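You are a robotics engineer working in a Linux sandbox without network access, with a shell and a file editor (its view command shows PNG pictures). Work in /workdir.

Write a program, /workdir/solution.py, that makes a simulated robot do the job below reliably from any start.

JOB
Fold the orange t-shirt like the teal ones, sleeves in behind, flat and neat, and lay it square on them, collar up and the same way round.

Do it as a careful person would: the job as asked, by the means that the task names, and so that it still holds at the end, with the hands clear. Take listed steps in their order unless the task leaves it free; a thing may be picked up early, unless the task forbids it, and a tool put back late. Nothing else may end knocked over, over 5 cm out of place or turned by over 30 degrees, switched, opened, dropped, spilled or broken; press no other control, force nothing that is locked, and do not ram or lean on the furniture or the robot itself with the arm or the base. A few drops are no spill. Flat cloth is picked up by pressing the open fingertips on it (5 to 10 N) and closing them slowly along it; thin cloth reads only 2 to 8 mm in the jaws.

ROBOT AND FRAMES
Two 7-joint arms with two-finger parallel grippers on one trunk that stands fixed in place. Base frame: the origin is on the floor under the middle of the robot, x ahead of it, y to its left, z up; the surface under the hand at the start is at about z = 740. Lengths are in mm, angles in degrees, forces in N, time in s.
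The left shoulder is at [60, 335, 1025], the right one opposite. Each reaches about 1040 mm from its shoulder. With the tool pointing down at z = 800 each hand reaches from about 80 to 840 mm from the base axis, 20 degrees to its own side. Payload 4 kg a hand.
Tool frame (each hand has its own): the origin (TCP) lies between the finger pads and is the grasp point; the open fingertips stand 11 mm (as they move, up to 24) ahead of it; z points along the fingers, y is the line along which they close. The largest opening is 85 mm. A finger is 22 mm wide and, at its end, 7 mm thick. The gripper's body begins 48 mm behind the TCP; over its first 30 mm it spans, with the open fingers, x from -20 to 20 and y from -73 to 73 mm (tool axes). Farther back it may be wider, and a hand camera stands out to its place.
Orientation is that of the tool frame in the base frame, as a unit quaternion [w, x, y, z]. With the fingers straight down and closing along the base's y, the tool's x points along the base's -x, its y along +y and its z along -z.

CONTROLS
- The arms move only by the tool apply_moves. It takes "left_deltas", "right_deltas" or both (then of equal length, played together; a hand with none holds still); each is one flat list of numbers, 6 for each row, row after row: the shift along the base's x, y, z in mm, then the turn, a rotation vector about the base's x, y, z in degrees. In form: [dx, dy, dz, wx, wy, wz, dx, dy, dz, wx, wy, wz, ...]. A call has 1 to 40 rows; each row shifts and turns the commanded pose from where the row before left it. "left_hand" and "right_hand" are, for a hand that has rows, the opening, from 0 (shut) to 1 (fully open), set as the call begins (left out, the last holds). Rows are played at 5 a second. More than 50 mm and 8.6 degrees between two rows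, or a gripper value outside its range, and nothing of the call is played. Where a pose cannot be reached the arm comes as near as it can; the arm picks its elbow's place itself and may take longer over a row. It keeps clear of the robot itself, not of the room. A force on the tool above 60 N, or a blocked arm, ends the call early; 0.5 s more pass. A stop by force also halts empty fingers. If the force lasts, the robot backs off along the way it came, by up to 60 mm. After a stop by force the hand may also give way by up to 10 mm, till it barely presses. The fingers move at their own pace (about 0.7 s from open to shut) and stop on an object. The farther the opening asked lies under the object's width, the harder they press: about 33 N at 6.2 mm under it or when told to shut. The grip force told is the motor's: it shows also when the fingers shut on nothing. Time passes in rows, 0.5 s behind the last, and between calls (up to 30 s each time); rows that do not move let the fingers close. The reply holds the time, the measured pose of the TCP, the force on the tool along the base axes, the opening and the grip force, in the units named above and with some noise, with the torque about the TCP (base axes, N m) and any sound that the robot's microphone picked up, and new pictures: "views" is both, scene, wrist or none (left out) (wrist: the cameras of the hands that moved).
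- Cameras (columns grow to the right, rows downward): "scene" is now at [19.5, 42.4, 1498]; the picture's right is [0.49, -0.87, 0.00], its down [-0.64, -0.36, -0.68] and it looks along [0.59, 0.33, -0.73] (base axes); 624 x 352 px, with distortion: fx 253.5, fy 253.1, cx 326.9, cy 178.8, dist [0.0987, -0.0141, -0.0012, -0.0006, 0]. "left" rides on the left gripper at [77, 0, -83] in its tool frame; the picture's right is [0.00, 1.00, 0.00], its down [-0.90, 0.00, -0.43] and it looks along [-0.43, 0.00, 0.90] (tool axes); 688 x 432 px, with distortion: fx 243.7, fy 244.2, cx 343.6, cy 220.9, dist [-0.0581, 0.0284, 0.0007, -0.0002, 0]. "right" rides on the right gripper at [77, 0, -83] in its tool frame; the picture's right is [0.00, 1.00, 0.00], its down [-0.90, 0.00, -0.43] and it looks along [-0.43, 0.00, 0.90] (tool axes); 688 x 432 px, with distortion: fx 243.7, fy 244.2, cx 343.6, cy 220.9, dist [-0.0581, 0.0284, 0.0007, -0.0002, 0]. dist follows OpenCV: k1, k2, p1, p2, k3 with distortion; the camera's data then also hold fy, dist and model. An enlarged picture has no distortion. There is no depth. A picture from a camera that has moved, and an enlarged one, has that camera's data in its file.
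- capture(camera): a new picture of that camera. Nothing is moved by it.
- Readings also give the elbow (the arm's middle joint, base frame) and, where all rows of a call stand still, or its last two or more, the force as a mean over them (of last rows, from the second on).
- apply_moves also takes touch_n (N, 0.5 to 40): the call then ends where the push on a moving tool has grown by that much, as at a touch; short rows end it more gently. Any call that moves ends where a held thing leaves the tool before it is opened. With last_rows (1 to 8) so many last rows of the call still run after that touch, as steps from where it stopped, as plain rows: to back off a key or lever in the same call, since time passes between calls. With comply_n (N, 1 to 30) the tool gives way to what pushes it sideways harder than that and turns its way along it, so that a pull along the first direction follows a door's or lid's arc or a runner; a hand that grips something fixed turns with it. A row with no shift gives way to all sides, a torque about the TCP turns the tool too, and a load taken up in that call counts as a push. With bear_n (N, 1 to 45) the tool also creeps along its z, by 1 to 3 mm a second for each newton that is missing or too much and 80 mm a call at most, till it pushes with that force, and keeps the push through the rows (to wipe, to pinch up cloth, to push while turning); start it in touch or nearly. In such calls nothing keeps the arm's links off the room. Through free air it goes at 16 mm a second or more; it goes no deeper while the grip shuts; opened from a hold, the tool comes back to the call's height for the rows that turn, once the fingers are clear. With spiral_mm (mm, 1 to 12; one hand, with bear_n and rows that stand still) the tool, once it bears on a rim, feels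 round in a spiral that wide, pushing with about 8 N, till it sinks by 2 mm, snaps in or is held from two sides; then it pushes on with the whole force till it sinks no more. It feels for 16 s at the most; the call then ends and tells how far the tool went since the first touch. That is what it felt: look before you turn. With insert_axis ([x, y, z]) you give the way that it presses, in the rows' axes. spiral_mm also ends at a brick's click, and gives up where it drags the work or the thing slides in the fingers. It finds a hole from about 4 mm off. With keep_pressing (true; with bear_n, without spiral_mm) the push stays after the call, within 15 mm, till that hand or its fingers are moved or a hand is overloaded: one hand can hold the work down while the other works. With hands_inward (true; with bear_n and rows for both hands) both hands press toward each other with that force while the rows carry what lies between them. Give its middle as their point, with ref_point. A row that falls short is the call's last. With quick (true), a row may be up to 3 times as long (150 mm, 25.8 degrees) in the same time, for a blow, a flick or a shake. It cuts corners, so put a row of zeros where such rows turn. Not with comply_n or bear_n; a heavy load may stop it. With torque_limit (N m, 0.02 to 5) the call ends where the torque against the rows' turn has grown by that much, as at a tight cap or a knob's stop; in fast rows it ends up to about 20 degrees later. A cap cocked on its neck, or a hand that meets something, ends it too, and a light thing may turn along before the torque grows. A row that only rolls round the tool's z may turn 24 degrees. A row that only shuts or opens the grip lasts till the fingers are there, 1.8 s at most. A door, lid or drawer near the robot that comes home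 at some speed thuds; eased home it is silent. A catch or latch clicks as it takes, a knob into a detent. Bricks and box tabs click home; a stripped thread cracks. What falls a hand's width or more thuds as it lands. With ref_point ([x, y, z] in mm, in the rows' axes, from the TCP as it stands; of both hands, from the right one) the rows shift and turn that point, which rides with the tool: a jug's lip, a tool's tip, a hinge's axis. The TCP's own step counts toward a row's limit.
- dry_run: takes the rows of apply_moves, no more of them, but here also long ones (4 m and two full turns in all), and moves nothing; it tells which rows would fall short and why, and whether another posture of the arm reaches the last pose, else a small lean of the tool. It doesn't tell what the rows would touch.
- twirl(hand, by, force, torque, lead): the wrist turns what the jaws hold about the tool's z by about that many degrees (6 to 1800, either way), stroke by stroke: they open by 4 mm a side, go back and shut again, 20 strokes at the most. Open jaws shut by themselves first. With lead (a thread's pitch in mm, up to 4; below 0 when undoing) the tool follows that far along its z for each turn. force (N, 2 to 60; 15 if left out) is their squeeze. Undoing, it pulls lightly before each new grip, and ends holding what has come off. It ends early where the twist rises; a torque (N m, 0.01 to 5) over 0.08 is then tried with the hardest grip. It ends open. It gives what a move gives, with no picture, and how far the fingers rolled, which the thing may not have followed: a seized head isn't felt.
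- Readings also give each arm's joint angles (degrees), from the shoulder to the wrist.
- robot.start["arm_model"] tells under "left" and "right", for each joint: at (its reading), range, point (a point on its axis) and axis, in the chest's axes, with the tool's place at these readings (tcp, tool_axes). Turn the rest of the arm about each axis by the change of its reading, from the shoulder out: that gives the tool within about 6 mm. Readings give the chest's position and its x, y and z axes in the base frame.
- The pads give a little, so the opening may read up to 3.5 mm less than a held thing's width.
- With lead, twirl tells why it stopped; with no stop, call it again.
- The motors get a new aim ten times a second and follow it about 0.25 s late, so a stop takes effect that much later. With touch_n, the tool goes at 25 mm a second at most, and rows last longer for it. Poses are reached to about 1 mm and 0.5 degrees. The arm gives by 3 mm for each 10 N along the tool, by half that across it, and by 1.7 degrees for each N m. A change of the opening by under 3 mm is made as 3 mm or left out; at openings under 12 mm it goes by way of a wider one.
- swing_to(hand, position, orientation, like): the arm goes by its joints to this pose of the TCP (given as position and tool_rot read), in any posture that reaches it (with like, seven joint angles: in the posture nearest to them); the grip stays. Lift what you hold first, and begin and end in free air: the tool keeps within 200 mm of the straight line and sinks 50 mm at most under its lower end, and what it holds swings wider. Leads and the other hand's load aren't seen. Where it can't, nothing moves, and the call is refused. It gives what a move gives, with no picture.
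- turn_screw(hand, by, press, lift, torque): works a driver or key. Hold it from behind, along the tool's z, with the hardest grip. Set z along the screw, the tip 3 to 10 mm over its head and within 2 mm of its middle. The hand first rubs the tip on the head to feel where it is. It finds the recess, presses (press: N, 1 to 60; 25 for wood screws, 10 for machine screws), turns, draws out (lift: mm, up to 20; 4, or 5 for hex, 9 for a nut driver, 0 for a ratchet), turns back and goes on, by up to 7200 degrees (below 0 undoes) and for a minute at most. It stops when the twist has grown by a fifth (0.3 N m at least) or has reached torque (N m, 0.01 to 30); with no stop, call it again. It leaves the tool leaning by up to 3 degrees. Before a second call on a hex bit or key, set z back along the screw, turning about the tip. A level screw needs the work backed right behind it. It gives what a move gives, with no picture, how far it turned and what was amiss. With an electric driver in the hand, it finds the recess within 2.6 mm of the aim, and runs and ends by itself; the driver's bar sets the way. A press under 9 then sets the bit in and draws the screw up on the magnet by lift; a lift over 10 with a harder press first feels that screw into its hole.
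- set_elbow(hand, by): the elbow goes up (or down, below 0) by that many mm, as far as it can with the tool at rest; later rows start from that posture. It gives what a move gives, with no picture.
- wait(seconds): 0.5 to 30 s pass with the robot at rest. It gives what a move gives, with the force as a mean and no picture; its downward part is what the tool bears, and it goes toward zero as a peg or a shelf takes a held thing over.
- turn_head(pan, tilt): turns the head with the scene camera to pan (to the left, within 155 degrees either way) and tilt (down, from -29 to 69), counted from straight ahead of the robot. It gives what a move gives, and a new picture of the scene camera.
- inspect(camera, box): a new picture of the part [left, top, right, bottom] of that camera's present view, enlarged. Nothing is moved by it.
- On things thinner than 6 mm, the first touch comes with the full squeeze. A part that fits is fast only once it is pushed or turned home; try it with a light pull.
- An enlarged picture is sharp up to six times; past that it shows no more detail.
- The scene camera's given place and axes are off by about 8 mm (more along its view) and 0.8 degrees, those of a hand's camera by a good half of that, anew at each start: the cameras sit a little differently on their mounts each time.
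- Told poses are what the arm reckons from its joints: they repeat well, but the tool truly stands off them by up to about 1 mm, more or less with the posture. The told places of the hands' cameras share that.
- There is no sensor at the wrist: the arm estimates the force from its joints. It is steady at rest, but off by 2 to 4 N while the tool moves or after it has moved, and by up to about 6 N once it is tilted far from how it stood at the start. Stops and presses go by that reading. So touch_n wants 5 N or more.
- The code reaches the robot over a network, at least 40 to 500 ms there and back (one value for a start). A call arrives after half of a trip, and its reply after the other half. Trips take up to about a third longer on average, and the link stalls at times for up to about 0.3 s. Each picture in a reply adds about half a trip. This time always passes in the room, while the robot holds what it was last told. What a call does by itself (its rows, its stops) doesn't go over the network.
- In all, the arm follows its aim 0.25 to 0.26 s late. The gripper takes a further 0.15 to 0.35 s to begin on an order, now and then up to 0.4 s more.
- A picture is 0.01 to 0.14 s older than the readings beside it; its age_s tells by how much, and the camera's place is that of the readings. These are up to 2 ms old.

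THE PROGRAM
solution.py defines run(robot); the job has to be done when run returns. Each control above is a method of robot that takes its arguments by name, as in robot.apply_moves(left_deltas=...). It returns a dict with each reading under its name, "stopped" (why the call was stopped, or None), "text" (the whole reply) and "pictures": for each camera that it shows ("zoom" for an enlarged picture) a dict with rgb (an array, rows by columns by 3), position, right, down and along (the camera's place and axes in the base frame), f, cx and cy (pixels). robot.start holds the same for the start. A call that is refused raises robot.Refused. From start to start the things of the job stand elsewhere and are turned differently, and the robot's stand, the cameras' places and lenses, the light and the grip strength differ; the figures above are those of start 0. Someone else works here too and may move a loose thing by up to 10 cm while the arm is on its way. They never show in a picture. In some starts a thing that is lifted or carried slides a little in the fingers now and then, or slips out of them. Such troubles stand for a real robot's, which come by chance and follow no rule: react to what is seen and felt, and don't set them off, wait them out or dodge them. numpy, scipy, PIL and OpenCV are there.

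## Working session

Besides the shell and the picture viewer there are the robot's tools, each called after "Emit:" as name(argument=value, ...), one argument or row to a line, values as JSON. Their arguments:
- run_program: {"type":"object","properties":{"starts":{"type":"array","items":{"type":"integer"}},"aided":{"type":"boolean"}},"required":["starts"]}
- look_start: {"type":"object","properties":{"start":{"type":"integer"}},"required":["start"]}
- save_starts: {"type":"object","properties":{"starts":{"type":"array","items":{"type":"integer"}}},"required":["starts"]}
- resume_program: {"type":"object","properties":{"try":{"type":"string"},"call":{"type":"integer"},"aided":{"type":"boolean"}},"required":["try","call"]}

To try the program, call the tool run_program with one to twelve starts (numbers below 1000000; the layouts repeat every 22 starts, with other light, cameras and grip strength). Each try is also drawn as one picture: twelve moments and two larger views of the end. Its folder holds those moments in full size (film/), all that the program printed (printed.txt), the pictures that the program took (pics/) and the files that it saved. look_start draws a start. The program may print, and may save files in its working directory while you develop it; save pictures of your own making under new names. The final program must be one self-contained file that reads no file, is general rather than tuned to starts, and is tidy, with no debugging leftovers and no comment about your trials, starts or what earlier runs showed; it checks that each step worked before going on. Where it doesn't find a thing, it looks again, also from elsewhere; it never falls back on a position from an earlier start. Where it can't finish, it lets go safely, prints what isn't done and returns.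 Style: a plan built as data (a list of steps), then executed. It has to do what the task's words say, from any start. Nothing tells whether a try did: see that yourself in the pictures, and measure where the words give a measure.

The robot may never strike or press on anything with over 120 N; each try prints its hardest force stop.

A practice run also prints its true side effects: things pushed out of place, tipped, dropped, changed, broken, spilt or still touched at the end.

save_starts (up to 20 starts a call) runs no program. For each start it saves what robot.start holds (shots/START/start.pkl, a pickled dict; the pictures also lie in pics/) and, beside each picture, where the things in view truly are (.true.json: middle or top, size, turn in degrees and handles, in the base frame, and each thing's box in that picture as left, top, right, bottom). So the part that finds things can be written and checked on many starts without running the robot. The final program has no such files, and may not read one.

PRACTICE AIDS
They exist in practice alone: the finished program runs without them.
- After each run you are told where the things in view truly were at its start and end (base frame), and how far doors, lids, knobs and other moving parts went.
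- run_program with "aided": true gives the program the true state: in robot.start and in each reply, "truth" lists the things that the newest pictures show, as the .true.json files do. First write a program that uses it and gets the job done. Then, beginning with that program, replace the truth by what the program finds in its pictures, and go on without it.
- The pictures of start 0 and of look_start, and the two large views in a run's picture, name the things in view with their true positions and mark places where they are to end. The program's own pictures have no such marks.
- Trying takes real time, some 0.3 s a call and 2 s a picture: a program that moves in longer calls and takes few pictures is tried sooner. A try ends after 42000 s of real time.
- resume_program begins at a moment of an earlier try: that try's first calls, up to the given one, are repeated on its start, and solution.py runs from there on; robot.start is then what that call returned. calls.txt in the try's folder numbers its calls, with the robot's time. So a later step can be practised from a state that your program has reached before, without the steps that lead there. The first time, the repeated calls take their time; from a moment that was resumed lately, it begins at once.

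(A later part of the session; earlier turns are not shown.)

```bash
cd /workdir && cat src/g_steps.py
```

```text
# ---------------------------------------------------------------- spreading

def trail(job, hand):
    """Let the shirt hang from one hand, then draw it out in a line on the table and let go."""
    arms, other = job.arms, OTHER[hand]
    sites = Sites(job.table, job.pile, [(-70, -20), (70, -20), (130, LONGEST), (-130, LONGEST)])
    way, heights = [(0, LONGEST), (0, LONGEST / 2), (0, 30), (0, 0)], [LONGEST + 10, LONGEST / 2 - 15, 25, 8]
    cost = sites.cost + sites.pinching((0, 0), (0, LONGEST - 40)).min(0)
    site = sites.frame(np.argmin(cost + (length(least_lean(hand, lifted(sites.world(way), heights))).max(1) / 25) ** 2))
    pose = arms.pose(hand)
    roll, waiting = pose[3] - bearing(hand, pose), job.aside(other, [pose, *site.world(way)])
    clear = parted(arms.poses())
    waiting[3] += clear[other][3] - bearing(other, clear[other])
    aloft = SHOULDER[hand][:2] + min(length(pose[:2] - SHOULDER[hand][:2]), 700) * unit(bearing(hand, pose))
    arms.move(in_step(clear, *({hand: pose_at(hand, place, height, bearing(hand, place) + roll), other: waiting}
                               for place, height in zip([aloft, *site.world(way)], [LONGEST + 60, *heights]))))
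    arms.release([hand])
    return site.world((0, LONGEST / 2))


def tip_pinch(tip, centre, inset=17):
    return Pinch(tip.place + inset * unit(tip.inward), tip.inward + 90, 35, camera_side=heading(tip.place - centre))


def shake_out(job):
    """Take the shirt by one tip, near the collar if it is folded, so that all its folds fall out."""
    shirt, pile = job.shirt, job.pile
    collar, inset = (unit(pile.angle), 24) if pile.outside(shirt.centre) < 0 else (np.zeros(2), 12)
    choices = [({hand: tip_pinch(tip, shirt.centre, inset)}, tip) for tip in shirt.tips(0.48) for hand in HANDS
               if job.table.outside(tip.place) < -5]
    if not choices:
        raise Setback("the shirt shows no tip to take it by")
    pinches, tip = min(choices, key=lambda c: pinch_poses(c[0])[1] + 20 * c[1].cover - c[1].place @ collar / 5)
    (hand, pinch), = pinches.items()
    thickness = job.pile_height + 25 if pile.outside(pinch.place) < 30 else 8
    job.take(pinches, 30, thickness, hover=150)
    job.look_at_shirt(trail(job, hand), 570)


def held_pair(pinched, middle, angle, span, height, tilt=0):
    """Both hands holding a line of cloth, turned to it as they were when they pinched it, and tilted."""
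    turn = angle - pair_angle(pinched["left"], pinched["right"])
    poses = {hand: pose_at(hand, middle + SIDE[hand] * span / 2 * unit(angle), height, pose[3] + turn,
                           KEEP_LEAN * pose[4:] @ unit([turn, turn + 90]) + tilt) for hand, pose in pinched.items()}
    return {hand: raised(pose, corner_drop(pose[4:])) for hand, pose in poses.items()}


def lay_out(job, plan, stretch=None, tilt=0, **grip):
    """Lift the shirt and lay it out; with `stretch`, the span that is expected, the hands part until the cloth pulls."""
    arms, site, angle, drop, run = job.arms, plan.site, plan.angle, plan.drop, plan.drop + plan.drag
    poses = job.take(plan.pinches, **grip)
    left, right = (poses[hand][:2] for hand in HANDS)
    held = {hand: np.r_[pose[:4], 0, 0] if stretch else pose for hand, pose in poses.items()}
    middle, apart, first = (left + right) / 2, length(left - right), pair_angle(left, right)
    aloft, turned = (middle + site.world((0, run))) / 2, np.clip((first + angle) / 2, 50, 130)
    aloft[0] = min(aloft[0], 520)
    span = np.clip(apart - 25, min(apart + 20, 230), 440) if stretch else apart + TAUT
    room = max(stretch - span, 0) + 50 if stretch else 0
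    wide = held_pair(held, aloft, turned, span + room, drop + 15)
    arms.move(in_step({hand: shifted(hand, poses[hand], -SIDE[hand] * unit(first), 80) for hand in HANDS},
                      {hand: shifted(hand, wide[hand], -SIDE[hand] * room / 2 * unit(turned)) for hand in HANDS}))
    arms.check_hold(HANDS)
    if stretch:
        span = arms.stretch(turned, stretch)
    arms.move(in_step(*(held_pair(held, place, line, span, drop + 15)
                        for place, line in ((aloft, turned), (site.world((0, run)), angle)))))
    arms.check_hold(HANDS)
    arms.move(in_step(*(held_pair(held, site.world((0, y)), angle, span, height, share * tilt * unit(site.angle))
                        for y, height, share in ((run - drop / 2 - 10, drop / 2, 1), (plan.drag, 30, 1), (0, 7, 0.25)))))
    arms.release(HANDS)


def farthest_tips(shirt):
    return max(itertools.combinations(shirt.tips(), 2), key=lambda pair: length(pair[0].place - pair[1].place),
               default=None)


def open_out(job):
    """Lay the shirt out by two of its corners, print up, or failing those by the two tips farthest apart."""
    shirt, way = job.shirt, None
    pairs = {name: pair for name, pair in free_pairs(shirt).items() if name != "hem"}
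    name = next(iter(pairs), None)
    given = [tip_pinch(tip, shirt.centre) for tip in pairs.get(name) or farthest_tips(shirt)]
    pinches, _ = handed(given)
    if name:
        left, right = CORNER_PAIRS[name][::1 if pinches["left"] is given[0] else -1]
        way = keeping_face(left, right, np.array([0, 200])) ^ face_down(shirt)
    elif len(shirt.print) > 50:  # between the sleeves, the print lies to one side and the body to the other
        way = 1 - keeping_face(pinches["left"].place, pinches["right"].place, shirt.print.mean(0))
    sites = Sites(job.table, job.pile, [(-230, -20), (230, -20), (180, 330), (-180, 330)])
    later = sites.pinching((-140, 280), (140, 280), 0).min(0) + sites.pinching((-220, 0), (220, 0)).min(0) / 4
    plan = plan_laying(pinches, sites, 210, 360, way, later)
    lay_out(job, plan, stretch=410, opening=30, hover=140, thinnest=2.4)
    job.look_at_shirt(plan.site.world((0, 150)), 530, plan.site.angle)


def lay_by_hem(job):
    """Lay the shirt out by the two corners of its hem."""
    shirt = job.shirt
    ends = np.array([tip.place for tip in free_pairs(shirt)["hem"]])
    up = heading(ends[1] - ends[0]) + 90
    hem = Frame(ends.mean(0), up if (shirt.centre - ends[0]) @ unit(up) > 0 else up + 180)
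    half = length(ends[1] - ends[0]) / 2 - HEM_GRIP[0]
    pinches, _ = handed([Pinch(shirt.edge(hem.world((x, 40)), hem.angle + 180, HEM_GRIP[1]), hem.angle + 90, 20)
                         for x in (-half, half)])
    sites = Sites(job.table, job.pile, SHIRT)
    # The wrists roll least if the end that is to point away from the robot goes to the hand farther from the pile.
    collar_left = (hands_at(job.pile) == HANDS) == (job.pile.origin[1] < job.table.origin[1])
    later = np.min([sites.pinching((x, 10), (x, 400)) for x in (-85, 85)], 0)
    later[int(not collar_left)] += 8
    way = keeping_face(pinches["left"].place, pinches["right"].place, shirt.centre)
    plan = plan_laying(pinches, sites, 140, 440, way, later.min(0))
    lay_out(job, plan, stretch=2 * (HEM[0] - HEM_GRIP[0]) - 12, opening=HEM_OPENING)
    job.look_at_shirt(plan.site.world((0, 205)), 570, plan.site.angle)


HEM_GRIP, HEM_OPENING = (17, 15), 34

# ---------------------------------------------------------------- folding

FIRST_DRAG = 90
FIRST_LINE, SECOND_LINE, STRIP_EDGE = (84, 82), (78, 88), 87
TAUT, SIDE_OPENING, FIRST_TILT = 6, 38, 40
KEEP_LEAN = 1
SECOND_UP = [(0.08, 0.28, 0), (0.42, 0.75, 0), (0.85, 1.08, 0), (0.85, 1.08, 0)]
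SECOND_DOWN = [(0.72, 0.78, 14), (0.32, 0.38, 32), (0.08, 0.14, 22), (0, 0.045, 8)]


def folded_outline(sides):
    outline = along_outline(SHIRT, 6)
    for side in sides:
        outline[:, 0] = side * np.minimum(side * outline[:, 0], STRIP_EDGE)
    return outline


def fold_line_ends(job, side, line):
    """The places to pinch on a side's fold line, at the hem and at the shoulder."""
    ends = job.frame.world([(side * line[0], 0), (side * line[1] + collar_offset(job.shirt, job.frame), 410)])
    return [job.shirt.edge(ends.mean(0), heading(end - ends.mean(0)), inset) for end, inset in zip(ends, (18, 13))]


def halving_grips(pile):
    """Where the left and the right hand hold the strip, from the middle of its fold."""
    return np.array([(-HALF_GRIP if hand == hands_at(pile)[0] else HALF_GRIP, 0) for hand in HANDS])


def fold_edge(pile):
    return Frame(pile.world((0, -pile.size[1] / 2)), pile.angle)


def halving_pinches(job, strip):
    """The pinches to either side of a strip's middle, each leaning as its hand will have to at the pile."""
    goal, grips = fold_edge(job.pile), halving_grips(job.pile)
    turn, pinches = pair_angle(*goal.world(grips)) - pair_angle(*strip.world(grips)), {}
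    for hand, grip in zip(HANDS, grips):
        lean = pose_at(hand, goal.world(grip + [0, 100]), job.pile_height + 100, 0)[4:] @ goal.axes()[0]
        pinches[hand] = Pinch(strip.world(grip), strip.angle, 8, [(goal.world(grip), turn)],
                              lean=np.clip(lean, -28, 28) * strip.axes()[0])
    return pinches


def plan_first_side(job, side, hands):
    """How to lay the shirt down on one side, held on that side's fold line by these hands at hem and shoulder."""
    ends = fold_line_ends(job, side, FIRST_LINE)
    pinches = {hand: Pinch(place, job.frame.angle + 90, 9) for hand, place in zip(hands, ends)}
    left, right = (pinches[hand].place for hand in HANDS)
    half, width = length(left - right) / 2, STRIP_EDGE

    def on_site(points):
        points = np.asarray(points, float)
        return np.stack([side * (points[..., 1] - 18 - half), width - side * points[..., 0]], -1)

    def exact(site):
        strip = Frame(site.world(on_site((0, 210))), site.angle - 90 * side)
        return (handed([Pinch(place, site.angle, 9) for place in site.world(other_line)])[1]
                + pinch_poses(halving_pinches(job, strip))[1])

    other_line = on_site([(-side * width, 18), (-side * width, 410)])
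    sites = Sites(job.table, job.pile, on_site(np.minimum(SHIRT, [width, np.inf]) * [side, 1]))
    rough = sites.pinching(*on_site([(-HALF_GRIP, 210), (HALF_GRIP, 210)]))[int(hands_at(job.pile) != HANDS)]
    rough += sites.pinching(*other_line).min(0) + 0.6 * share_out(left[None], right[None])[0]
    return plan_laying(pinches, sites, half, 330, keeping_face(left, right, job.shirt.centre), rough, exact, FIRST_DRAG)


def fold_first_side(job):
    """Lift the shirt on one fold line, so that this side falls in behind, and lay it down on that side."""
    plan = min((plan_first_side(job, side, hands) for side in (-1, 1) for hands in (HANDS, HANDS[::-1])),
               key=lambda plan: plan.cost)
    lay_out(job, plan, tilt=FIRST_TILT, opening=SIDE_OPENING, thinnest=2.7)
    job.look_at_shirt(plan.site.world((0, 150)), 430, plan.site.angle)


def fold_second_side(job):
    """Lift the other fold line until its sleeve hangs free, then lay it back down over the sleeve."""
    arms, frame, side = job.arms, job.frame, -job.folded[0]
    inward = unit(frame.angle + 90 * side)
    pinches, _ = handed([Pinch(place, frame.angle + 90, 9, later=[(place + 160 * inward, 0)])
                         for place in fold_line_ends(job, side, SECOND_LINE)])
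    poses = job.take(pinches, SIDE_OPENING, thinnest=2.7)
    apart = TAUT / 2 * unit(heading(poses["left"] - poses["right"]))
    places = {hand: frame.world(np.clip(frame.local(pose[:2]), [-200, 35], [200, 385])) for hand, pose in poses.items()}
    widths = {hand: length(job.shirt.edge(place, heading(inward)) - place) for hand, place in places.items()}

    def way(shares):
        """Through places given across and above the strip, as shares of its width."""
        return in_step(*({hand: shifted(hand, pose + np.r_[0, 0, 0, 0, tilt * inward],
                                        SIDE[hand] * apart + x * widths[hand] * inward, z * widths[hand])
                          for hand, pose in poses.items()} for x, z, tilt in shares))

    arms.move(way(SECOND_UP), pace=0.8)
    arms.check_hold(HANDS)
    arms.move(way(SECOND_DOWN), pace=0.7)
    arms.release(HANDS)
    job.look_at_shirt(frame.world((0, 215)), 330, frame.angle + 90)


HALF_GRIP, HALF_OPENING, HALF_FORCE, HALF_SWEEP = 43, 50, 8, 0
PUSH_GAP = 25
HALF_UP = [(0, 60), (0, 280)]
HALF_DOWN = [(262, 246, 0), (234, 218, 0), (128, 137, 6), (54, 55, 16), (28, 11, 20)]


def reach_needed(job, pile):
    """How far from their shoulders the fingertips have to go to lay the shirt on a pile."""
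    return max(length(lifted(fold_edge(pile).world(grip + [0, ahead]), job.pile_height + height) - SHOULDER[hand])
               for hand, grip in zip(HANDS, halving_grips(pile)) for ahead, height, _ in HALF_DOWN)


def push_pile(job, sighting, by):
    """Slide the pile over the table, with the nearer hand's open fingers low against its side."""
    arms, pile, hand = job.arms, job.pile, nearer_hand(job.pile.origin)
    square_on = heading(by) - wrap(heading(by) - pile.angle, 90)
    ahead = unit(square_on)
    behind = pile.origin - (np.abs(pile.axes() @ ahead) @ pile.size / 2 + PUSH_GAP + 12) * ahead
    start = raised(job.hover_over(sighting, {hand: Pinch(behind, square_on + 90, 0.1, lean=24 * ahead)}, 150)[hand], -7)
    arms.move({hand: [raised(start, 20), start]}, pace=0.6)
    arms.move({hand: [shifted(hand, start, PUSH_GAP * ahead + share * by) for share in (0, 1)]}, pace=0.25)
    arms.move({hand: [shifted(hand, start, by, up) for up in (5, 130)]}, pace=0.8)


def slide_pile_near(job):
    """Push the pile, by as little as will do, to where both hands can lay the shirt on it."""
    job.look_at_pile(job.pile.origin)
    pile = job.pile
    for distance, direction in itertools.product(range(10, 300, 10), unit(pile.angle + np.array([90, -90, 180, 0]))):
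        moved = replace(pile, origin=pile.origin + distance * direction)
        if reach_needed(job, moved) < TIP_REACH - 10 and job.table.outside(moved.corners()).max() < -10:
            push_pile(job, job.teal, distance * direction)
            job.look_at_pile(moved.origin)
            job.slid = job.slid + job.pile.origin - pile.origin
            return
    raise Setback("the pile cannot be brought within reach")


def slide_pile_back(job):
    pile, before = job.pile, job.shirt.centre
    push_pile(job, job.shirt, -job.slid)
    job.pile = replace(pile, origin=pile.origin - job.slid)
    job.look_at_shirt(job.pile.origin, 345, pile.angle)
    job.pile = replace(pile, origin=pile.origin + job.shirt.centre - before)
    job.slid = job.slid + job.shirt.centre - before


def fold_onto_pile(job):
    """Lift the strip at its middle so that it hangs double, and lay it on the pile with the hem underneath."""
    job.look_at_pile(job.pile.origin)
    arms, frame, pile, top = job.arms, job.frame, job.pile, job.pile_height
    if reach_needed(job, pile) > TIP_REACH:
        return
    fold = frame.world((0, frame.local(job.shirt.outline)[:, 1].max() - pile.size[1]))
    strip = Frame(np.mean([job.shirt.edge(fold, frame.angle + turn) for turn in (90, -90)], 0), frame.angle)
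    poses = job.take(halving_pinches(job, strip), HALF_OPENING, 6, force=HALF_FORCE, thinnest=4)
    grips = strip.local([poses[hand][:2] for hand in HANDS])
    first = pair_angle(*strip.world(grips))
    turn = pair_angle(*pile.world(grips)) - first

    def station(at, ahead, height, tilt=0):
        """The hands over a frame, `ahead` toward the collar and with the fingers tilted that way."""
        places = at.world(grips + [0, ahead])
        placed = {hand: pose_at(hand, place, height, poses[hand][3] + pair_angle(*places) - first,
                                poses[hand][4:] @ strip.axes().T @ at.axes() + tilt * unit(at.angle))
                  for hand, place in zip(HANDS, places)}
        return {hand: raised(pose, corner_drop(pose[4:])) for hand, pose in placed.items()}

    def laying():
        return [station(fold_edge(job.pile), ahead, top + height, tilt) for ahead, height, tilt in HALF_DOWN]

    arms.move(in_step(*(station(strip, *place) for place in HALF_UP)), pace=0.7)
    arms.check_hold(HANDS)
    start, end = strip.world((0, HALF_UP[-1][0])), fold_edge(pile).world((0, HALF_DOWN[0][0]))
    over = [station(Frame(start + share * (end - start), strip.angle + share * turn), 0, top + HALF_DOWN[0][1])
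            for share in (0.25, 0.5, 0.75)]
    arms.move(in_step(*over, *2 * laying()[:1]), pace=0.8, views="wrist")
    arms.check_hold(HANDS)
    moved = job.follow_pile(job.views(arms.reading), 0.15)
    if reach_needed(job, job.pile) > TIP_REACH + 10:
        raise Setback("the pile has been moved out of reach")
    arms.move(in_step(*laying()[0 if moved else 1:]), pace=0.56)
    arms.release(HANDS, 30, -HALF_SWEEP * unit(job.pile.angle))
    job.look_at_shirt(job.pile.origin, 345, job.pile.angle)
```

View /workdir/view/b.png

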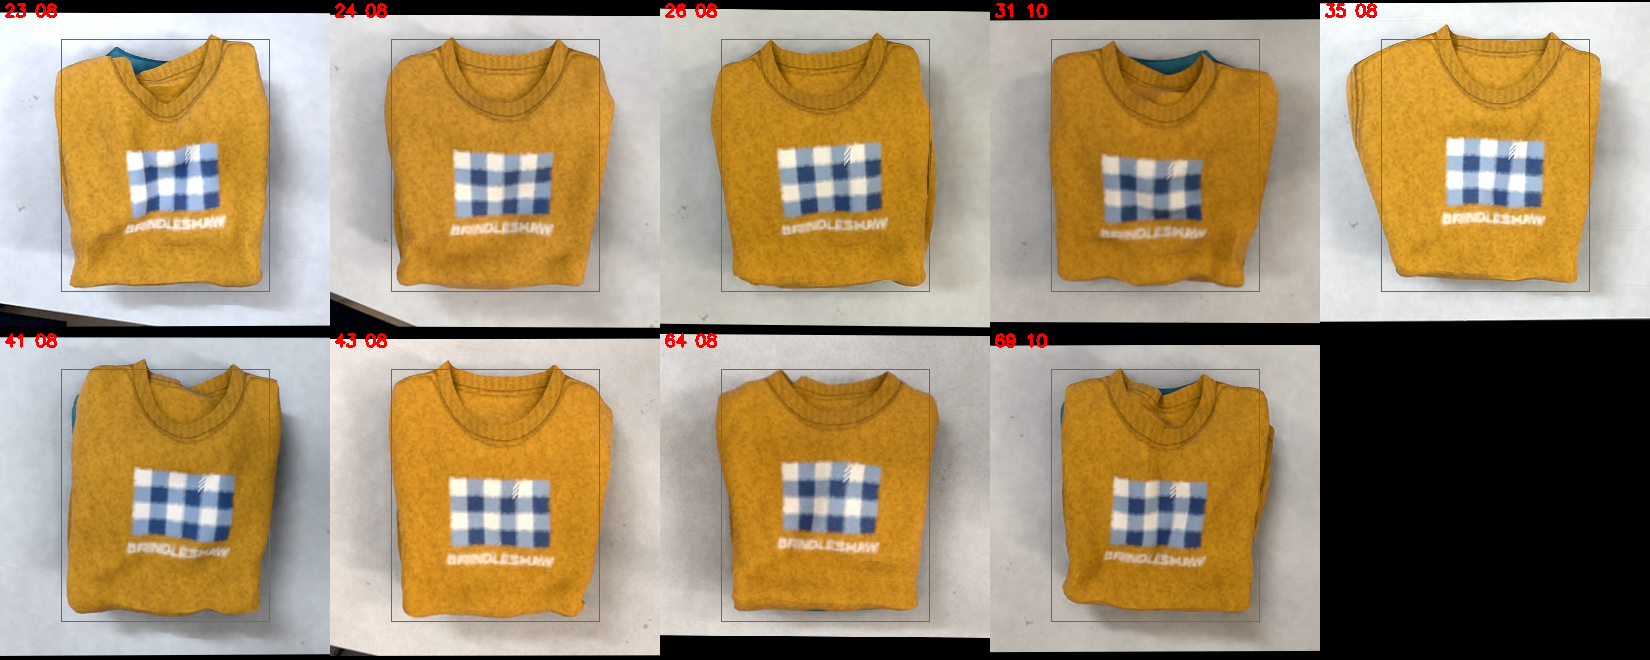

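```bash
cd /workdir && cat src/a_head.py src/d_arms.py src/e_plan.py
```

```text
"""Spread a crumpled t-shirt, fold it like those on the pile and lay it on them.

Lengths are in mm, angles in degrees, forces in N, all in the base frame.
"""
import contextlib
import functools
import itertools
from collections import Counter
from dataclasses import dataclass, field, replace
from typing import Callable

import cv2
import numpy as np
from scipy import ndimage, optimize
from scipy.spatial.distance import cdist
from scipy.spatial.transform import Rotation

TABLE_Z = 740.0
HANDS = ("left", "right")
SIDE = {"left": 1, "right": -1}
OTHER = {"left": "right", "right": "left"}


class Setback(Exception):
    """A step did not work; the plan may go back and try again."""


# ---------------------------------------------------------------- plane geometry

def unit(angle):
    a = np.radians(angle)
    return np.stack([np.cos(a), np.sin(a)], -1)


def heading(v):
    v = np.asarray(v, float)
    return np.degrees(np.arctan2(v[..., 1], v[..., 0]))


def wrap(angle, period=360):
    return (angle + period / 2) % period - period / 2


def length(v):
    return np.linalg.norm(v, axis=-1)


def lifted(xy, height):
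    """Places on the table, raised to a height over it."""
    xy = np.asarray(xy, float)
    return np.concatenate([xy, np.broadcast_to(TABLE_Z + np.asarray(height, float), xy.shape[:-1])[..., None]], -1)


@dataclass
class Frame:
    """Axes on the table: the second points along `angle`, the first to its right."""
    origin: np.ndarray
    angle: float

    def axes(self):
        return unit([self.angle - 90, self.angle])

    def world(self, points):
        return self.origin + np.asarray(points, float) @ self.axes()

    def local(self, points):
        return (np.asarray(points, float) - self.origin) @ self.axes().T


@dataclass
class Box(Frame):
    """A rectangle about its middle."""
    size: np.ndarray

    @staticmethod
    def around(points, angle=None):
        if angle is None:
            angle = cv2.minAreaRect(np.float32(points))[2]
        frame = Frame(np.zeros(2), angle)
        low, high = frame.local(points).min(0), frame.local(points).max(0)
        return Box(frame.world((low + high) / 2), angle, high - low)

    def corners(self):
        return self.world(np.array([[-1, -1], [1, -1], [1, 1], [-1, 1]]) * self.size / 2)

    def outside(self, points):
        """How far points lie outside; below zero within."""
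        over = np.abs(self.local(points)) - self.size / 2
        return length(np.maximum(over, 0)) + np.minimum(over.max(-1), 0)


# ---------------------------------------------------------------- arms
# A pose is [x, y, z, yaw, lean_x, lean_y]: the place of the shut fingertips, the side on
# which the hand camera sits, and how the fingers lean away from straight down.

SHOULDER = {hand: np.array([60.0, 335.0 * SIDE[hand], 1025.0]) for hand in HANDS}
UPPER_ARM, FOREARM, WRIST_TO_TIP, TCP_TO_TIP = 421.0, 314.0, 334.0, 24.0
WRIST_REACH, TIP_REACH = 728.0, 1057.0
FULL_OPENING = 85.0
ROW_SHIFT, ROW_TURN = 44.0, 8.0
LEANS = np.array([p for p in itertools.product(range(-84, 85, 4), repeat=2) if np.hypot(*p) <= 85], float)

# Balls that enclose a hand: place in the tool's axes from the fingertips, and radius.
HAND_BALLS = np.array([(0, 25, -15, 25), (0, -25, -15, 25), (0, 42, -78, 32), (0, -42, -78, 32), (0, 0, -135, 48),
                       *((75, y, -120, 27) for y in (-68, -23, 23, 68)), (55, 0, -195, 42),
                       *((0, 0, z, 50) for z in (-200, -270, -334))], float)
BALL_RADII = np.r_[HAND_BALLS[:, 3], 4 * [88], 3 * [55]]  # hand, upper arm, forearm


def pointing(lean):
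    tilt = np.radians(length(lean))[..., None]
    return np.concatenate([np.sin(tilt) * unit(heading(lean)), -np.cos(tilt)], -1)


def leaning(lean):
    return Rotation.from_rotvec(lean @ [[0, -1, 0], [1, 0, 0]], degrees=True)


def tool_rotation(pose):
    rolled = Rotation.from_rotvec(pose[..., 3:4] * [0, 0, 1], degrees=True)
    return leaning(pose[..., 4:]) * rolled * Rotation.from_rotvec([np.pi, 0, 0])


def tool_place(pose):
    return pose[:3] - TCP_TO_TIP * pointing(pose[4:])


def corner_drop(lean):
    """How far the lowest corner of leaning fingertips lies under their middle."""
    return 11 * np.sin(np.radians(length(lean)))


def bearing(hand, place):
    return heading(np.asarray(place)[..., :2] - SHOULDER[hand][:2])


def nearer_hand(place):
    return "left" if place[1] > 0 else "right"


def posture(hand, tip, lean):
    """Elbow, wrist, and whether the arm takes this pose at ease with its elbow up."""
    along = pointing(lean)
    wrist = tip - WRIST_TO_TIP * along
    span = length(wrist - SHOULDER[hand])[..., None]
    out = (wrist - SHOULDER[hand]) / span
    across = np.cross([0, 0, 1], out)
    across /= length(across)[..., None] + 1e-9
    foot = np.minimum((UPPER_ARM ** 2 - FOREARM ** 2 + span ** 2) / (2 * span), UPPER_ARM)
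    elbow = SHOULDER[hand] + foot * out + np.sqrt(UPPER_ARM ** 2 - foot ** 2) * np.cross(out, across)
    forearm = (wrist - elbow) / length(wrist - elbow)[..., None]
    easy = (span[..., 0] > 270) & (span[..., 0] < 712) & (wrist[..., 0] > 170)
    easy &= ((forearm * along).sum(-1) > -0.29) & ((np.cross(forearm, along) * across).sum(-1) > 0.3)
    return elbow, wrist, easy


def plain_joints(hand, pose):
    """The joint angles that give a pose with the elbow up."""
    elbow, wrist, _ = posture(hand, pose[:3], pose[4:])
    toward = bearing(hand, wrist)
    upper, fore = (heading([limb[2], limb[:2] @ unit(toward)]) for limb in (elbow - SHOULDER[hand], wrist - elbow))
    forearm = Rotation.from_euler("ZY", [toward, fore], degrees=True)
    twist, bend, roll = (forearm.inv() * tool_rotation(pose)).as_euler("ZYZ", degrees=True)
    return np.array([-SIDE[hand] * toward, upper, 0, fore - upper, SIDE[hand] * twist, bend, SIDE[hand] * wrap(roll + 180)])


def pose_at(hand, xy, height, yaw, lean=(0, 0)):
    """The pose at a height over the table, leaning as nearly as wished as the arm allows."""
    tip, leans = lifted(xy, height), np.vstack([lean, LEANS])
    _, wrist, easy = posture(hand, tip, leans)
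    short = np.maximum(length(wrist - SHOULDER[hand]) - WRIST_REACH, 0)
    return np.r_[tip, yaw, leans[np.argmin(length(leans - lean) + 1000 * ~easy + 50 * short)]]


def least_lean(hand, tips, line=None):
    """The smallest lean out or in, roughly along `line` if given, that reaches each place; 120 where none does."""
    tips = np.asarray(tips, float)
    off = 0 if line is None else wrap(bearing(hand, tips) - line, 180)
    out = unit(bearing(hand, tips) - off + np.clip(off, -15, 15))
    tilt = np.full(tips.shape[:-1], 120.0)
    for trial in sorted(range(-18, 67, 6), key=abs, reverse=True):
        tilt = np.where(posture(hand, tips, trial * out)[2], trial, tilt)
    return tilt[..., None] * out


def strain(left, right, closing=None):
    """How awkward it is to have both hands at these places: leaning far, or arms close.

    To pinch there, `closing` is the angle between the fingers' travel and the line of the hands.
    """
    cost, limbs, uppers = 0, [], []
    for hand, tips in zip(HANDS, (left, right)):
        lean = least_lean(hand, tips, None if closing is None else heading(left - right) + closing + 90)
        low = tips[..., 2] < TABLE_Z + 100
        cost = cost + (length(lean) / np.where(low, 20, 45)) ** 2 + 30 * (length(lean) > 90)
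        elbow, wrist, _ = posture(hand, tips, lean)
        limbs.append(np.concatenate([np.linspace(elbow, wrist, 4), np.linspace(wrist, tips, 4)[1:]]))
        uppers.append(np.linspace(SHOULDER[hand], elbow, 4)[:3])
    gap = np.min([length(a[:, None] - b).min((0, 1)) - thicker for a, b, thicker in (
        (*limbs, 0), (uppers[0], limbs[1], 35), (uppers[1], limbs[0], 35))], 0)
    cost = cost + (np.maximum(np.minimum(210, 0.9 * length(left - right)) - gap, 0) / 25) ** 2
    return cost + (np.maximum(90 - (left - right)[..., 1], 0) / 55) ** 2


def balls(hand, poses):
    """The middles of the balls that enclose a hand and its arm, for each of some poses."""
    poses = np.array(poses)
    elbow, wrist, _ = posture(hand, poses[:, :3], poses[:, 4:])
    arm = np.concatenate([np.linspace(SHOULDER[hand], elbow, 5)[:4], np.linspace(elbow, wrist, 4)[:3]])
    tool = poses[:, None, :3] + HAND_BALLS[:, :3] @ tool_rotation(poses).inv().as_matrix()
    return np.concatenate([tool, arm.swapaxes(0, 1)], 1)


def clearance(lefts, rights):
    """The gap between the two hands and arms, for each of some left poses with each of some right ones."""
    a, b = balls("left", lefts), balls("right", rights)
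    gaps = cdist(a.reshape(-1, 3), b.reshape(-1, 3)).reshape(*a.shape[:2], *b.shape[:2])
    return ((gaps - BALL_RADII[:, None, None]).min(1) - BALL_RADII).min(2)


def easiest(options):
    """From each hand's poses and their costs, the cheapest that keep clear of each other, and the cost."""
    alone = {hand: poses[costs.argmin()] for hand, (poses, costs) in options.items()}
    if len(alone) == 1 or clearance([alone["left"]], [alone["right"]]).min() > 32:
        return alone, sum(costs.min() for _, costs in options.values())
    (lefts, left_costs), (rights, right_costs) = (options[hand] for hand in HANDS)
    gap = clearance(lefts, rights)
    cost = left_costs[:, None] + right_costs + (np.maximum(32 - gap, 0) / 15) ** 2 + 1000 * (gap < 10)
    left, right = np.unravel_index(cost.argmin(), cost.shape)
    return {"left": lefts[left], "right": rights[right]}, cost.min()


@dataclass
class Pinch:
    """Where to pinch and along which line; `later` lists (place, turn) pairs to be reached with that grip."""
    place: np.ndarray
    closing: float
    slack: float = 15
    later: list = field(default_factory=list)
    camera_side: float = None
    lean: tuple = (0, 0)

    def options(self, hand, most=120):
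        """The easiest poses with the lowest part of both fingertips on the table at the place, and their costs."""
        swerve, flip, tilt = (a.ravel() for a in np.meshgrid(
            np.arange(-4, 5) * self.slack / 1.5, np.arange(-3, 4, 2) * 90, np.arange(-56, 57, 4)))
        yaw = wrap(self.closing) + flip + swerve
        leans = tilt[:, None] * unit(yaw)
        tips = lifted(self.place + 0.3 * np.clip(tilt, -20, 20)[:, None] * unit(yaw), corner_drop(leans))
        easy = posture(hand, tips, leans)[2] & (tilt > -40)
        cost = (swerve / self.slack) ** 2 + (length(leans - self.lean) / 22) ** 2 + 1000 * ~easy
        for place, turn in [(self.place, 0), *self.later]:
            roll = np.abs(yaw + turn - bearing(hand, place))
            cost += (roll / 200) ** 2 + (np.maximum(roll - 128, 0) / 12) ** 2
        if self.camera_side is not None:
            cost += 1 - np.cos(np.radians(yaw - self.camera_side))
        best = np.argsort(cost)[:most]
        return np.c_[tips, yaw, leans][best], cost[best]


def pinch_poses(pinches):
    return easiest({hand: pinch.options(hand) for hand, pinch in pinches.items()})


def raised(pose, by):
    return pose + [0, 0, by, 0, 0, 0]


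def shifted(hand, pose, by=(0, 0), up=0):
    return pose_at(hand, pose[:2] + by, pose[2] - TABLE_Z + up, pose[3], pose[4:])


def pair_angle(left, right):
    """The direction from the right hand to the left, counted so that the arms never cross."""
    return 90 + wrap(heading(left - right) - 90)


def parted(poses, apart=290, height=125):
    """The two poses, moved so far from each other and from the table that either hand can roll freely."""
    line = poses["left"][:2] - poses["right"][:2]
    step = max(apart - length(line), 0) / 2 * unit(heading(line))
    return {hand: shifted(hand, pose, SIDE[hand] * step, max(TABLE_Z + height - pose[2], 0))
            for hand, pose in poses.items()}


def leaned_apart(poses):
    """The poses, leaning away from each other if the hands or arms would be too close."""
    if len(poses) < 2 or clearance([poses["left"]], [poses["right"]]).min() > 18:
        return poses
    changes, options = 1.5 * LEANS[length(LEANS) < 27], {}
    for hand, pose in poses.items():
        possible = changes[posture(hand, pose[:3], pose[4:] + changes)[2] | ~changes.any(1)]
        options[hand] = pose + np.pad(possible, ((0, 0), (4, 0))), (length(possible) / 16) ** 2
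    return easiest(options)[0]


def detoured(start, end, depth=2):
    """Stations after `start` up to `end`, leaning the hands apart in between where they would pass too close."""
    middle = {hand: (start[hand] + end[hand]) / 2 for hand in end}
    if len(end) < 2 or not depth or clearance([middle["left"]], [middle["right"]]).min() > 5:
        return [end]
    middle = leaned_apart(middle)
    return detoured(start, middle, depth - 1) + detoured(middle, end, depth - 1)


def in_step(*stations):
    """Ways for the hands from stations, each of which gives a pose for every hand."""
    stations = [leaned_apart(station) for station in stations]
    return {hand: [station[hand] for station in stations] for hand in stations[0]}


class Arms:
    """Moves the hands through poses and checks that they got there."""

    def __init__(self, robot):
        self.robot, self.reading = robot, robot.start

    def pose(self, hand):
        w, x, y, z = self.reading[hand + "_tool_rot"]
        turn = Rotation.from_quat([x, y, z, w])
        along = turn.apply([0, 0, 1])
        tip = np.array(self.reading[hand + "_position"]) + TCP_TO_TIP * along
        lean = np.degrees(np.arccos(np.clip(-along[2], -1, 1))) * unit(heading(along))
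        yaw = heading((leaning(lean).inv() * turn).apply([1, 0, 0]))
        forearm = heading(tip - WRIST_TO_TIP * along - self.reading[hand + "_elbow"])
        about = forearm - SIDE[hand] * self.reading[hand + "_joint angles"][6]
        return np.r_[tip, about + wrap(yaw - about), lean]

    def poses(self):
        return {hand: self.pose(hand) for hand in HANDS}

    def span(self):
        return length(self.pose("left")[:3] - self.pose("right")[:3])

    def width(self, hand):
        return self.reading[hand + "_gripper_width"]

    def holds(self, hand):
        return 0.8 < self.width(hand) < 20

    def check_hold(self, hands):
        for hand in hands:
            if not self.holds(hand):
                raise Setback(f"no cloth in the {hand} hand")

    def rows(self, ways, pace):
        stations = [self.poses()]
        for poses in zip(*ways.values()):
            stations += detoured(stations[-1], dict(zip(ways, poses)))
        ways = {hand: np.array([station[hand] for station in stations]) for hand in ways}
        legs = np.array([np.diff(way, axis=0) for way in ways.values()])
        counts = np.maximum(length(legs[..., :3]) / ROW_SHIFT, length(legs[..., 3:]) / ROW_TURN).max(0)
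        rows, gaps = [], []
        for leg, count in enumerate(counts):
            if count < 0.03 and leg + 1 < len(counts):
                continue
            for n in itertools.count(max(int(np.ceil(count / pace)), 1)):
                chains = {hand: np.linspace(way[leg], way[leg + 1], n + 1) for hand, way in ways.items()}
                part = np.array([[np.r_[tool_place(b) - tool_place(a),
                                        (tool_rotation(b) * tool_rotation(a).inv()).as_rotvec(degrees=True)]
                                  for a, b in zip(chain, chain[1:])] for chain in chains.values()])
                if length(part[..., 3:]).max() <= 1.05 * ROW_TURN * max(pace, 1):
                    break
            rows.append(part.round(4))
            gaps.extend(clearance(*(chains.get(hand, [self.pose(hand)] * (n + 1)) for hand in HANDS)).diagonal())
        if min(gaps) < min(gaps[0], 0) - 3:
            raise Setback("the hands would meet")
        return np.concatenate(rows, axis=1)

    def move(self, ways, pace=1.0, opening=None, **options):
        """Lead each hand of `ways` through its poses, all in step."""
        rows, starts = self.rows(ways, pace), self.poses()
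        if opening is not None:
            options.update({hand + "_hand": opening / FULL_OPENING for hand in ways})
        if pace > 1:
            options["quick"] = True
        for first in range(0, rows.shape[1], 40):
            deltas = {hand + "_deltas": part[first:first + 40].ravel().tolist() for hand, part in zip(ways, rows)}
            self.reading = self.robot.apply_moves(**deltas, **options)
            why = self.reading["stopped"]
            if why:
                self.back_off(dict(zip(ways, rows)), starts)
                raise Setback(f"a move ended early ({why})")
        for hand, way in ways.items():
            if "bear_n" not in options and length(self.pose(hand)[:3] - way[-1][:3]) > 35:
                raise Setback(f"the {hand} hand fell short")

    def back_off(self, rows, starts):
        """Undo the last three of the rows that were played before a stop."""
        played = 1 + np.argmin(sum(length(tool_place(starts[hand]) + np.cumsum(part[:, :3], 0) - tool_place(self.pose(hand)))
                                   for hand, part in rows.items()))
        self.reading = self.robot.apply_moves(**{
            hand + "_deltas": (np.repeat(part[:played][:-4:-1], 3, 0) / -3).ravel().tolist() for hand, part in rows.items()})

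    def grip(self, hands, opening, **options):
        """Set the opening with the hands at rest."""
        for hand in hands:
            options.update({hand + "_deltas": [0.0] * 6, hand + "_hand": opening / FULL_OPENING})
        self.reading = self.robot.apply_moves(**options)

    def travel(self, poses, **options):
        """Bring the open, empty hands to these poses, well apart on the way."""
        first, last = parted(self.poses()), parted(poses)
        rolled = {hand: np.r_[pose[:3], last[hand][3] - bearing(hand, last[hand]) + bearing(hand, pose), pose[4:]]
                  for hand, pose in first.items()}
        midway = parted({hand: (rolled[hand] + last[hand]) / 2 + [0, 10 * SIDE[hand], 0, 0, 0, 0] for hand in HANDS})
        self.move(in_step(first, rolled, midway, last), pace=2.5, opening=FULL_OPENING)
        for hand in HANDS:
            self.square_up(hand)
        self.move(in_step(poses, poses), pace=2, **options)

    def square_up(self, hand):
        """Bring an arm back to its plain posture if its elbow has wandered to one side."""
        pose = self.pose(hand)
        astray = length(posture(hand, pose[:3], pose[4:])[0] - self.reading[hand + "_elbow"])
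        if astray > 60 or abs(self.reading[hand + "_joint angles"][2]) > 55:
            x, y, z, w = tool_rotation(pose).as_quat()
            with contextlib.suppress(self.robot.Refused):
                self.reading = self.robot.swing_to(hand=hand, position=tool_place(pose).tolist(),
                                                   orientation=[w, x, y, z], like=plain_joints(hand, pose).tolist())

    def stretch(self, angle, expected):
        """Move the hands apart along a line until the cloth between them pulls; gives their distance then.

        The force reading is noisy, so a pull short of the expected distance only counts if it comes twice.
        """
        found = 0
        for _ in range(4):
            steps = np.r_[np.full(int(np.clip((LONGEST - self.span()) / 10, 1, 39)), 5.0), -4]
            rows = {hand + "_deltas": np.outer(SIDE[hand] * steps, np.r_[unit(angle), 0, 0, 0, 0]).ravel().tolist()
                    for hand in HANDS}
            self.reading = self.robot.apply_moves(**rows, touch_n=5, last_rows=1)
            self.check_hold(HANDS)
            if self.span() < found + 30:
                break
            found = self.span()
            if found > expected:
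                break
        return found

    def pinch(self, poses, opening, thickness, force):
        """From above: press the open fingertips on the cloth and close them along it."""
        self.move({hand: [raised(pose, thickness + 12), raised(pose, thickness)] for hand, pose in poses.items()},
                  opening=opening)
        sinking = [0, 0, -2, 0, 0, 0] + [0] * 6 * int(1 + thickness / 7)
        self.reading = self.robot.apply_moves(**{hand + "_deltas": sinking for hand in poses}, bear_n=force)
        self.grip(poses, 0, bear_n=force)

    def release(self, hands, opening=26, sweep=(0, 0)):
        """Open, brush along the cloth by `sweep`, and draw the fingers back and up."""
        self.grip(hands, opening)
        poses = {hand: shifted(hand, self.pose(hand), sweep) for hand in hands}
        back = {hand: -30 * pointing(pose[4:]) for hand, pose in poses.items()}
        self.move(in_step(poses, *({hand: shifted(hand, poses[hand], back[hand][:2], back[hand][2] + up)
                                    for hand in hands} for up in (5, 48))))


# ---------------------------------------------------------------- where to work

def share_out(a, b, height=0, closing=None):
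    """The cost of giving way `a` to the left hand and `b` to the right, and the other way round."""
    a, b = lifted(a, height), lifted(b, height)
    return np.stack([strain(a, b, closing).max(-1), strain(b, a, closing).max(-1)])


def handed(pinches):
    """Two pinches, each given to the hand that does it with less strain, and the cost."""
    a, b = (pinch.place[None] for pinch in pinches)
    choices = [dict(zip(hands, pinches)) for hands in (HANDS, HANDS[::-1])]
    costs = share_out(a, b) + [pinch_poses(choice)[1] for choice in choices]
    return choices[costs.argmin()], costs.min()


def hands_at(pile):
    """The hands for the pile's left and right side, such that the arms don't cross."""
    return HANDS if unit(pile.angle) @ (pile.origin + [400, 0]) > 0 else HANDS[::-1]


class Sites:
    """The frames in which an outline fits on the table clear of the pile, and a cost for tight ones."""

    def __init__(self, table, pile, outline, most=900):
        self.table, self.pile, outline = table, pile, np.asarray(outline, float)
        points = np.concatenate([np.linspace(a, b, 5) for a, b in zip(outline, np.roll(outline, 1, 0))])
        points = np.vstack([points, (points + outline.mean(0)) / 2])
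        x, y, angle = (a.ravel() for a in np.meshgrid(
            np.arange(380, 720, 25), np.arange(-600, 601, 30), np.arange(-180, 180, 15)))
        self.angle, self.axes = angle, unit(np.stack([angle - 90, angle], -1))
        self.origin = np.c_[x, y] - outline.mean(0) @ self.axes
        cost = self.tightness(points)
        keep = np.argsort(cost + np.hypot(x - 450, y) / 400)[:most]
        self.angle, self.axes, self.origin, self.cost = angle[keep], self.axes[keep], self.origin[keep], cost[keep]

    def world(self, points):
        return self.origin[:, None] + np.asarray(points, float) @ self.axes

    def tightness(self, points, wanted=45):
        places = self.world(points)
        room = np.minimum(-self.table.outside(places).max(1), self.pile.outside(places).min(1) - 15)
        return (np.maximum(wanted - room, 0) / 20) ** 2

    def pinching(self, a, b, closing=90):
        """The cost of pinching at `a` with the left hand and `b` with the right, and the other way round."""
        return share_out(self.world([a]), self.world([b]), 0, closing)

    def frame(self, index):
        return Frame(self.origin[index], float(self.angle[index]))


@dataclass
class Laying:
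    """How to lay the shirt out: it hangs `drop` long, and is drawn smooth over the last `drag` of the way.

    The hands end at the site's origin, in line along `angle`.
    """
    pinches: dict
    site: Frame
    angle: float
    drop: float
    drag: float
    cost: float


def plan_laying(pinches, sites, half, drop, way, rough, exact=lambda site: 0, drag=50):
    """The best site for cloth held `half` to either side of its origin.

    With `way` 0 the left hand has the end on the site's left, with 1 the other, with None either.
    What follows there costs `rough` for each site; the likeliest sites are then weighed by `exact`.
    """
    run, first = drop + drag, pair_angle(pinches["left"].place, pinches["right"].place)
    tracks = [sites.world([(x, run), (x, run / 2), (x, 0)]) for x in (-half, half)]
    angles = 90 + wrap(sites.angle + np.array([[90], [-90]]) - 90)
    costs = share_out(*tracks, [drop, drop / 2, 0]) + (np.maximum(np.abs(angles - 90) - 70, 0) / 12) ** 2
    costs += sites.cost + sites.tightness([(-80, run), (0, run), (80, run)], 20) + rough
    if way is not None:
        costs[1 - way] = np.inf
    plans, count, at_least = [], Counter(), 1.1 * pinch_poses(pinches)[1]
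    for choice in zip(*np.unravel_index(np.argsort(costs, None), costs.shape)):
        site, angle = sites.frame(choice[1]), float(angles[choice])
        if plans and costs[choice] + at_least >= min(plan.cost for plan in plans):
            break
        count[site.angle] += 1
        if count[site.angle] in (1, 3, 7):
            held = {hand: replace(pinch, later=[(site.world((0, y)) + SIDE[hand] * half * unit(angle), angle - first)
                                                for y in (0, run)]) for hand, pinch in pinches.items()}
            plans.append(Laying(held, site, angle, drop, drag, costs[choice] + pinch_poses(held)[1] + exact(site)))
    return min(plans, key=lambda plan: plan.cost)


def keeping_face(left, right, body):
    """The way of laying out that leaves the same face up, for a shirt that lies toward `body` from the hands."""
    return int((body - left) @ unit(heading(left - right) + 90) > 0)
```

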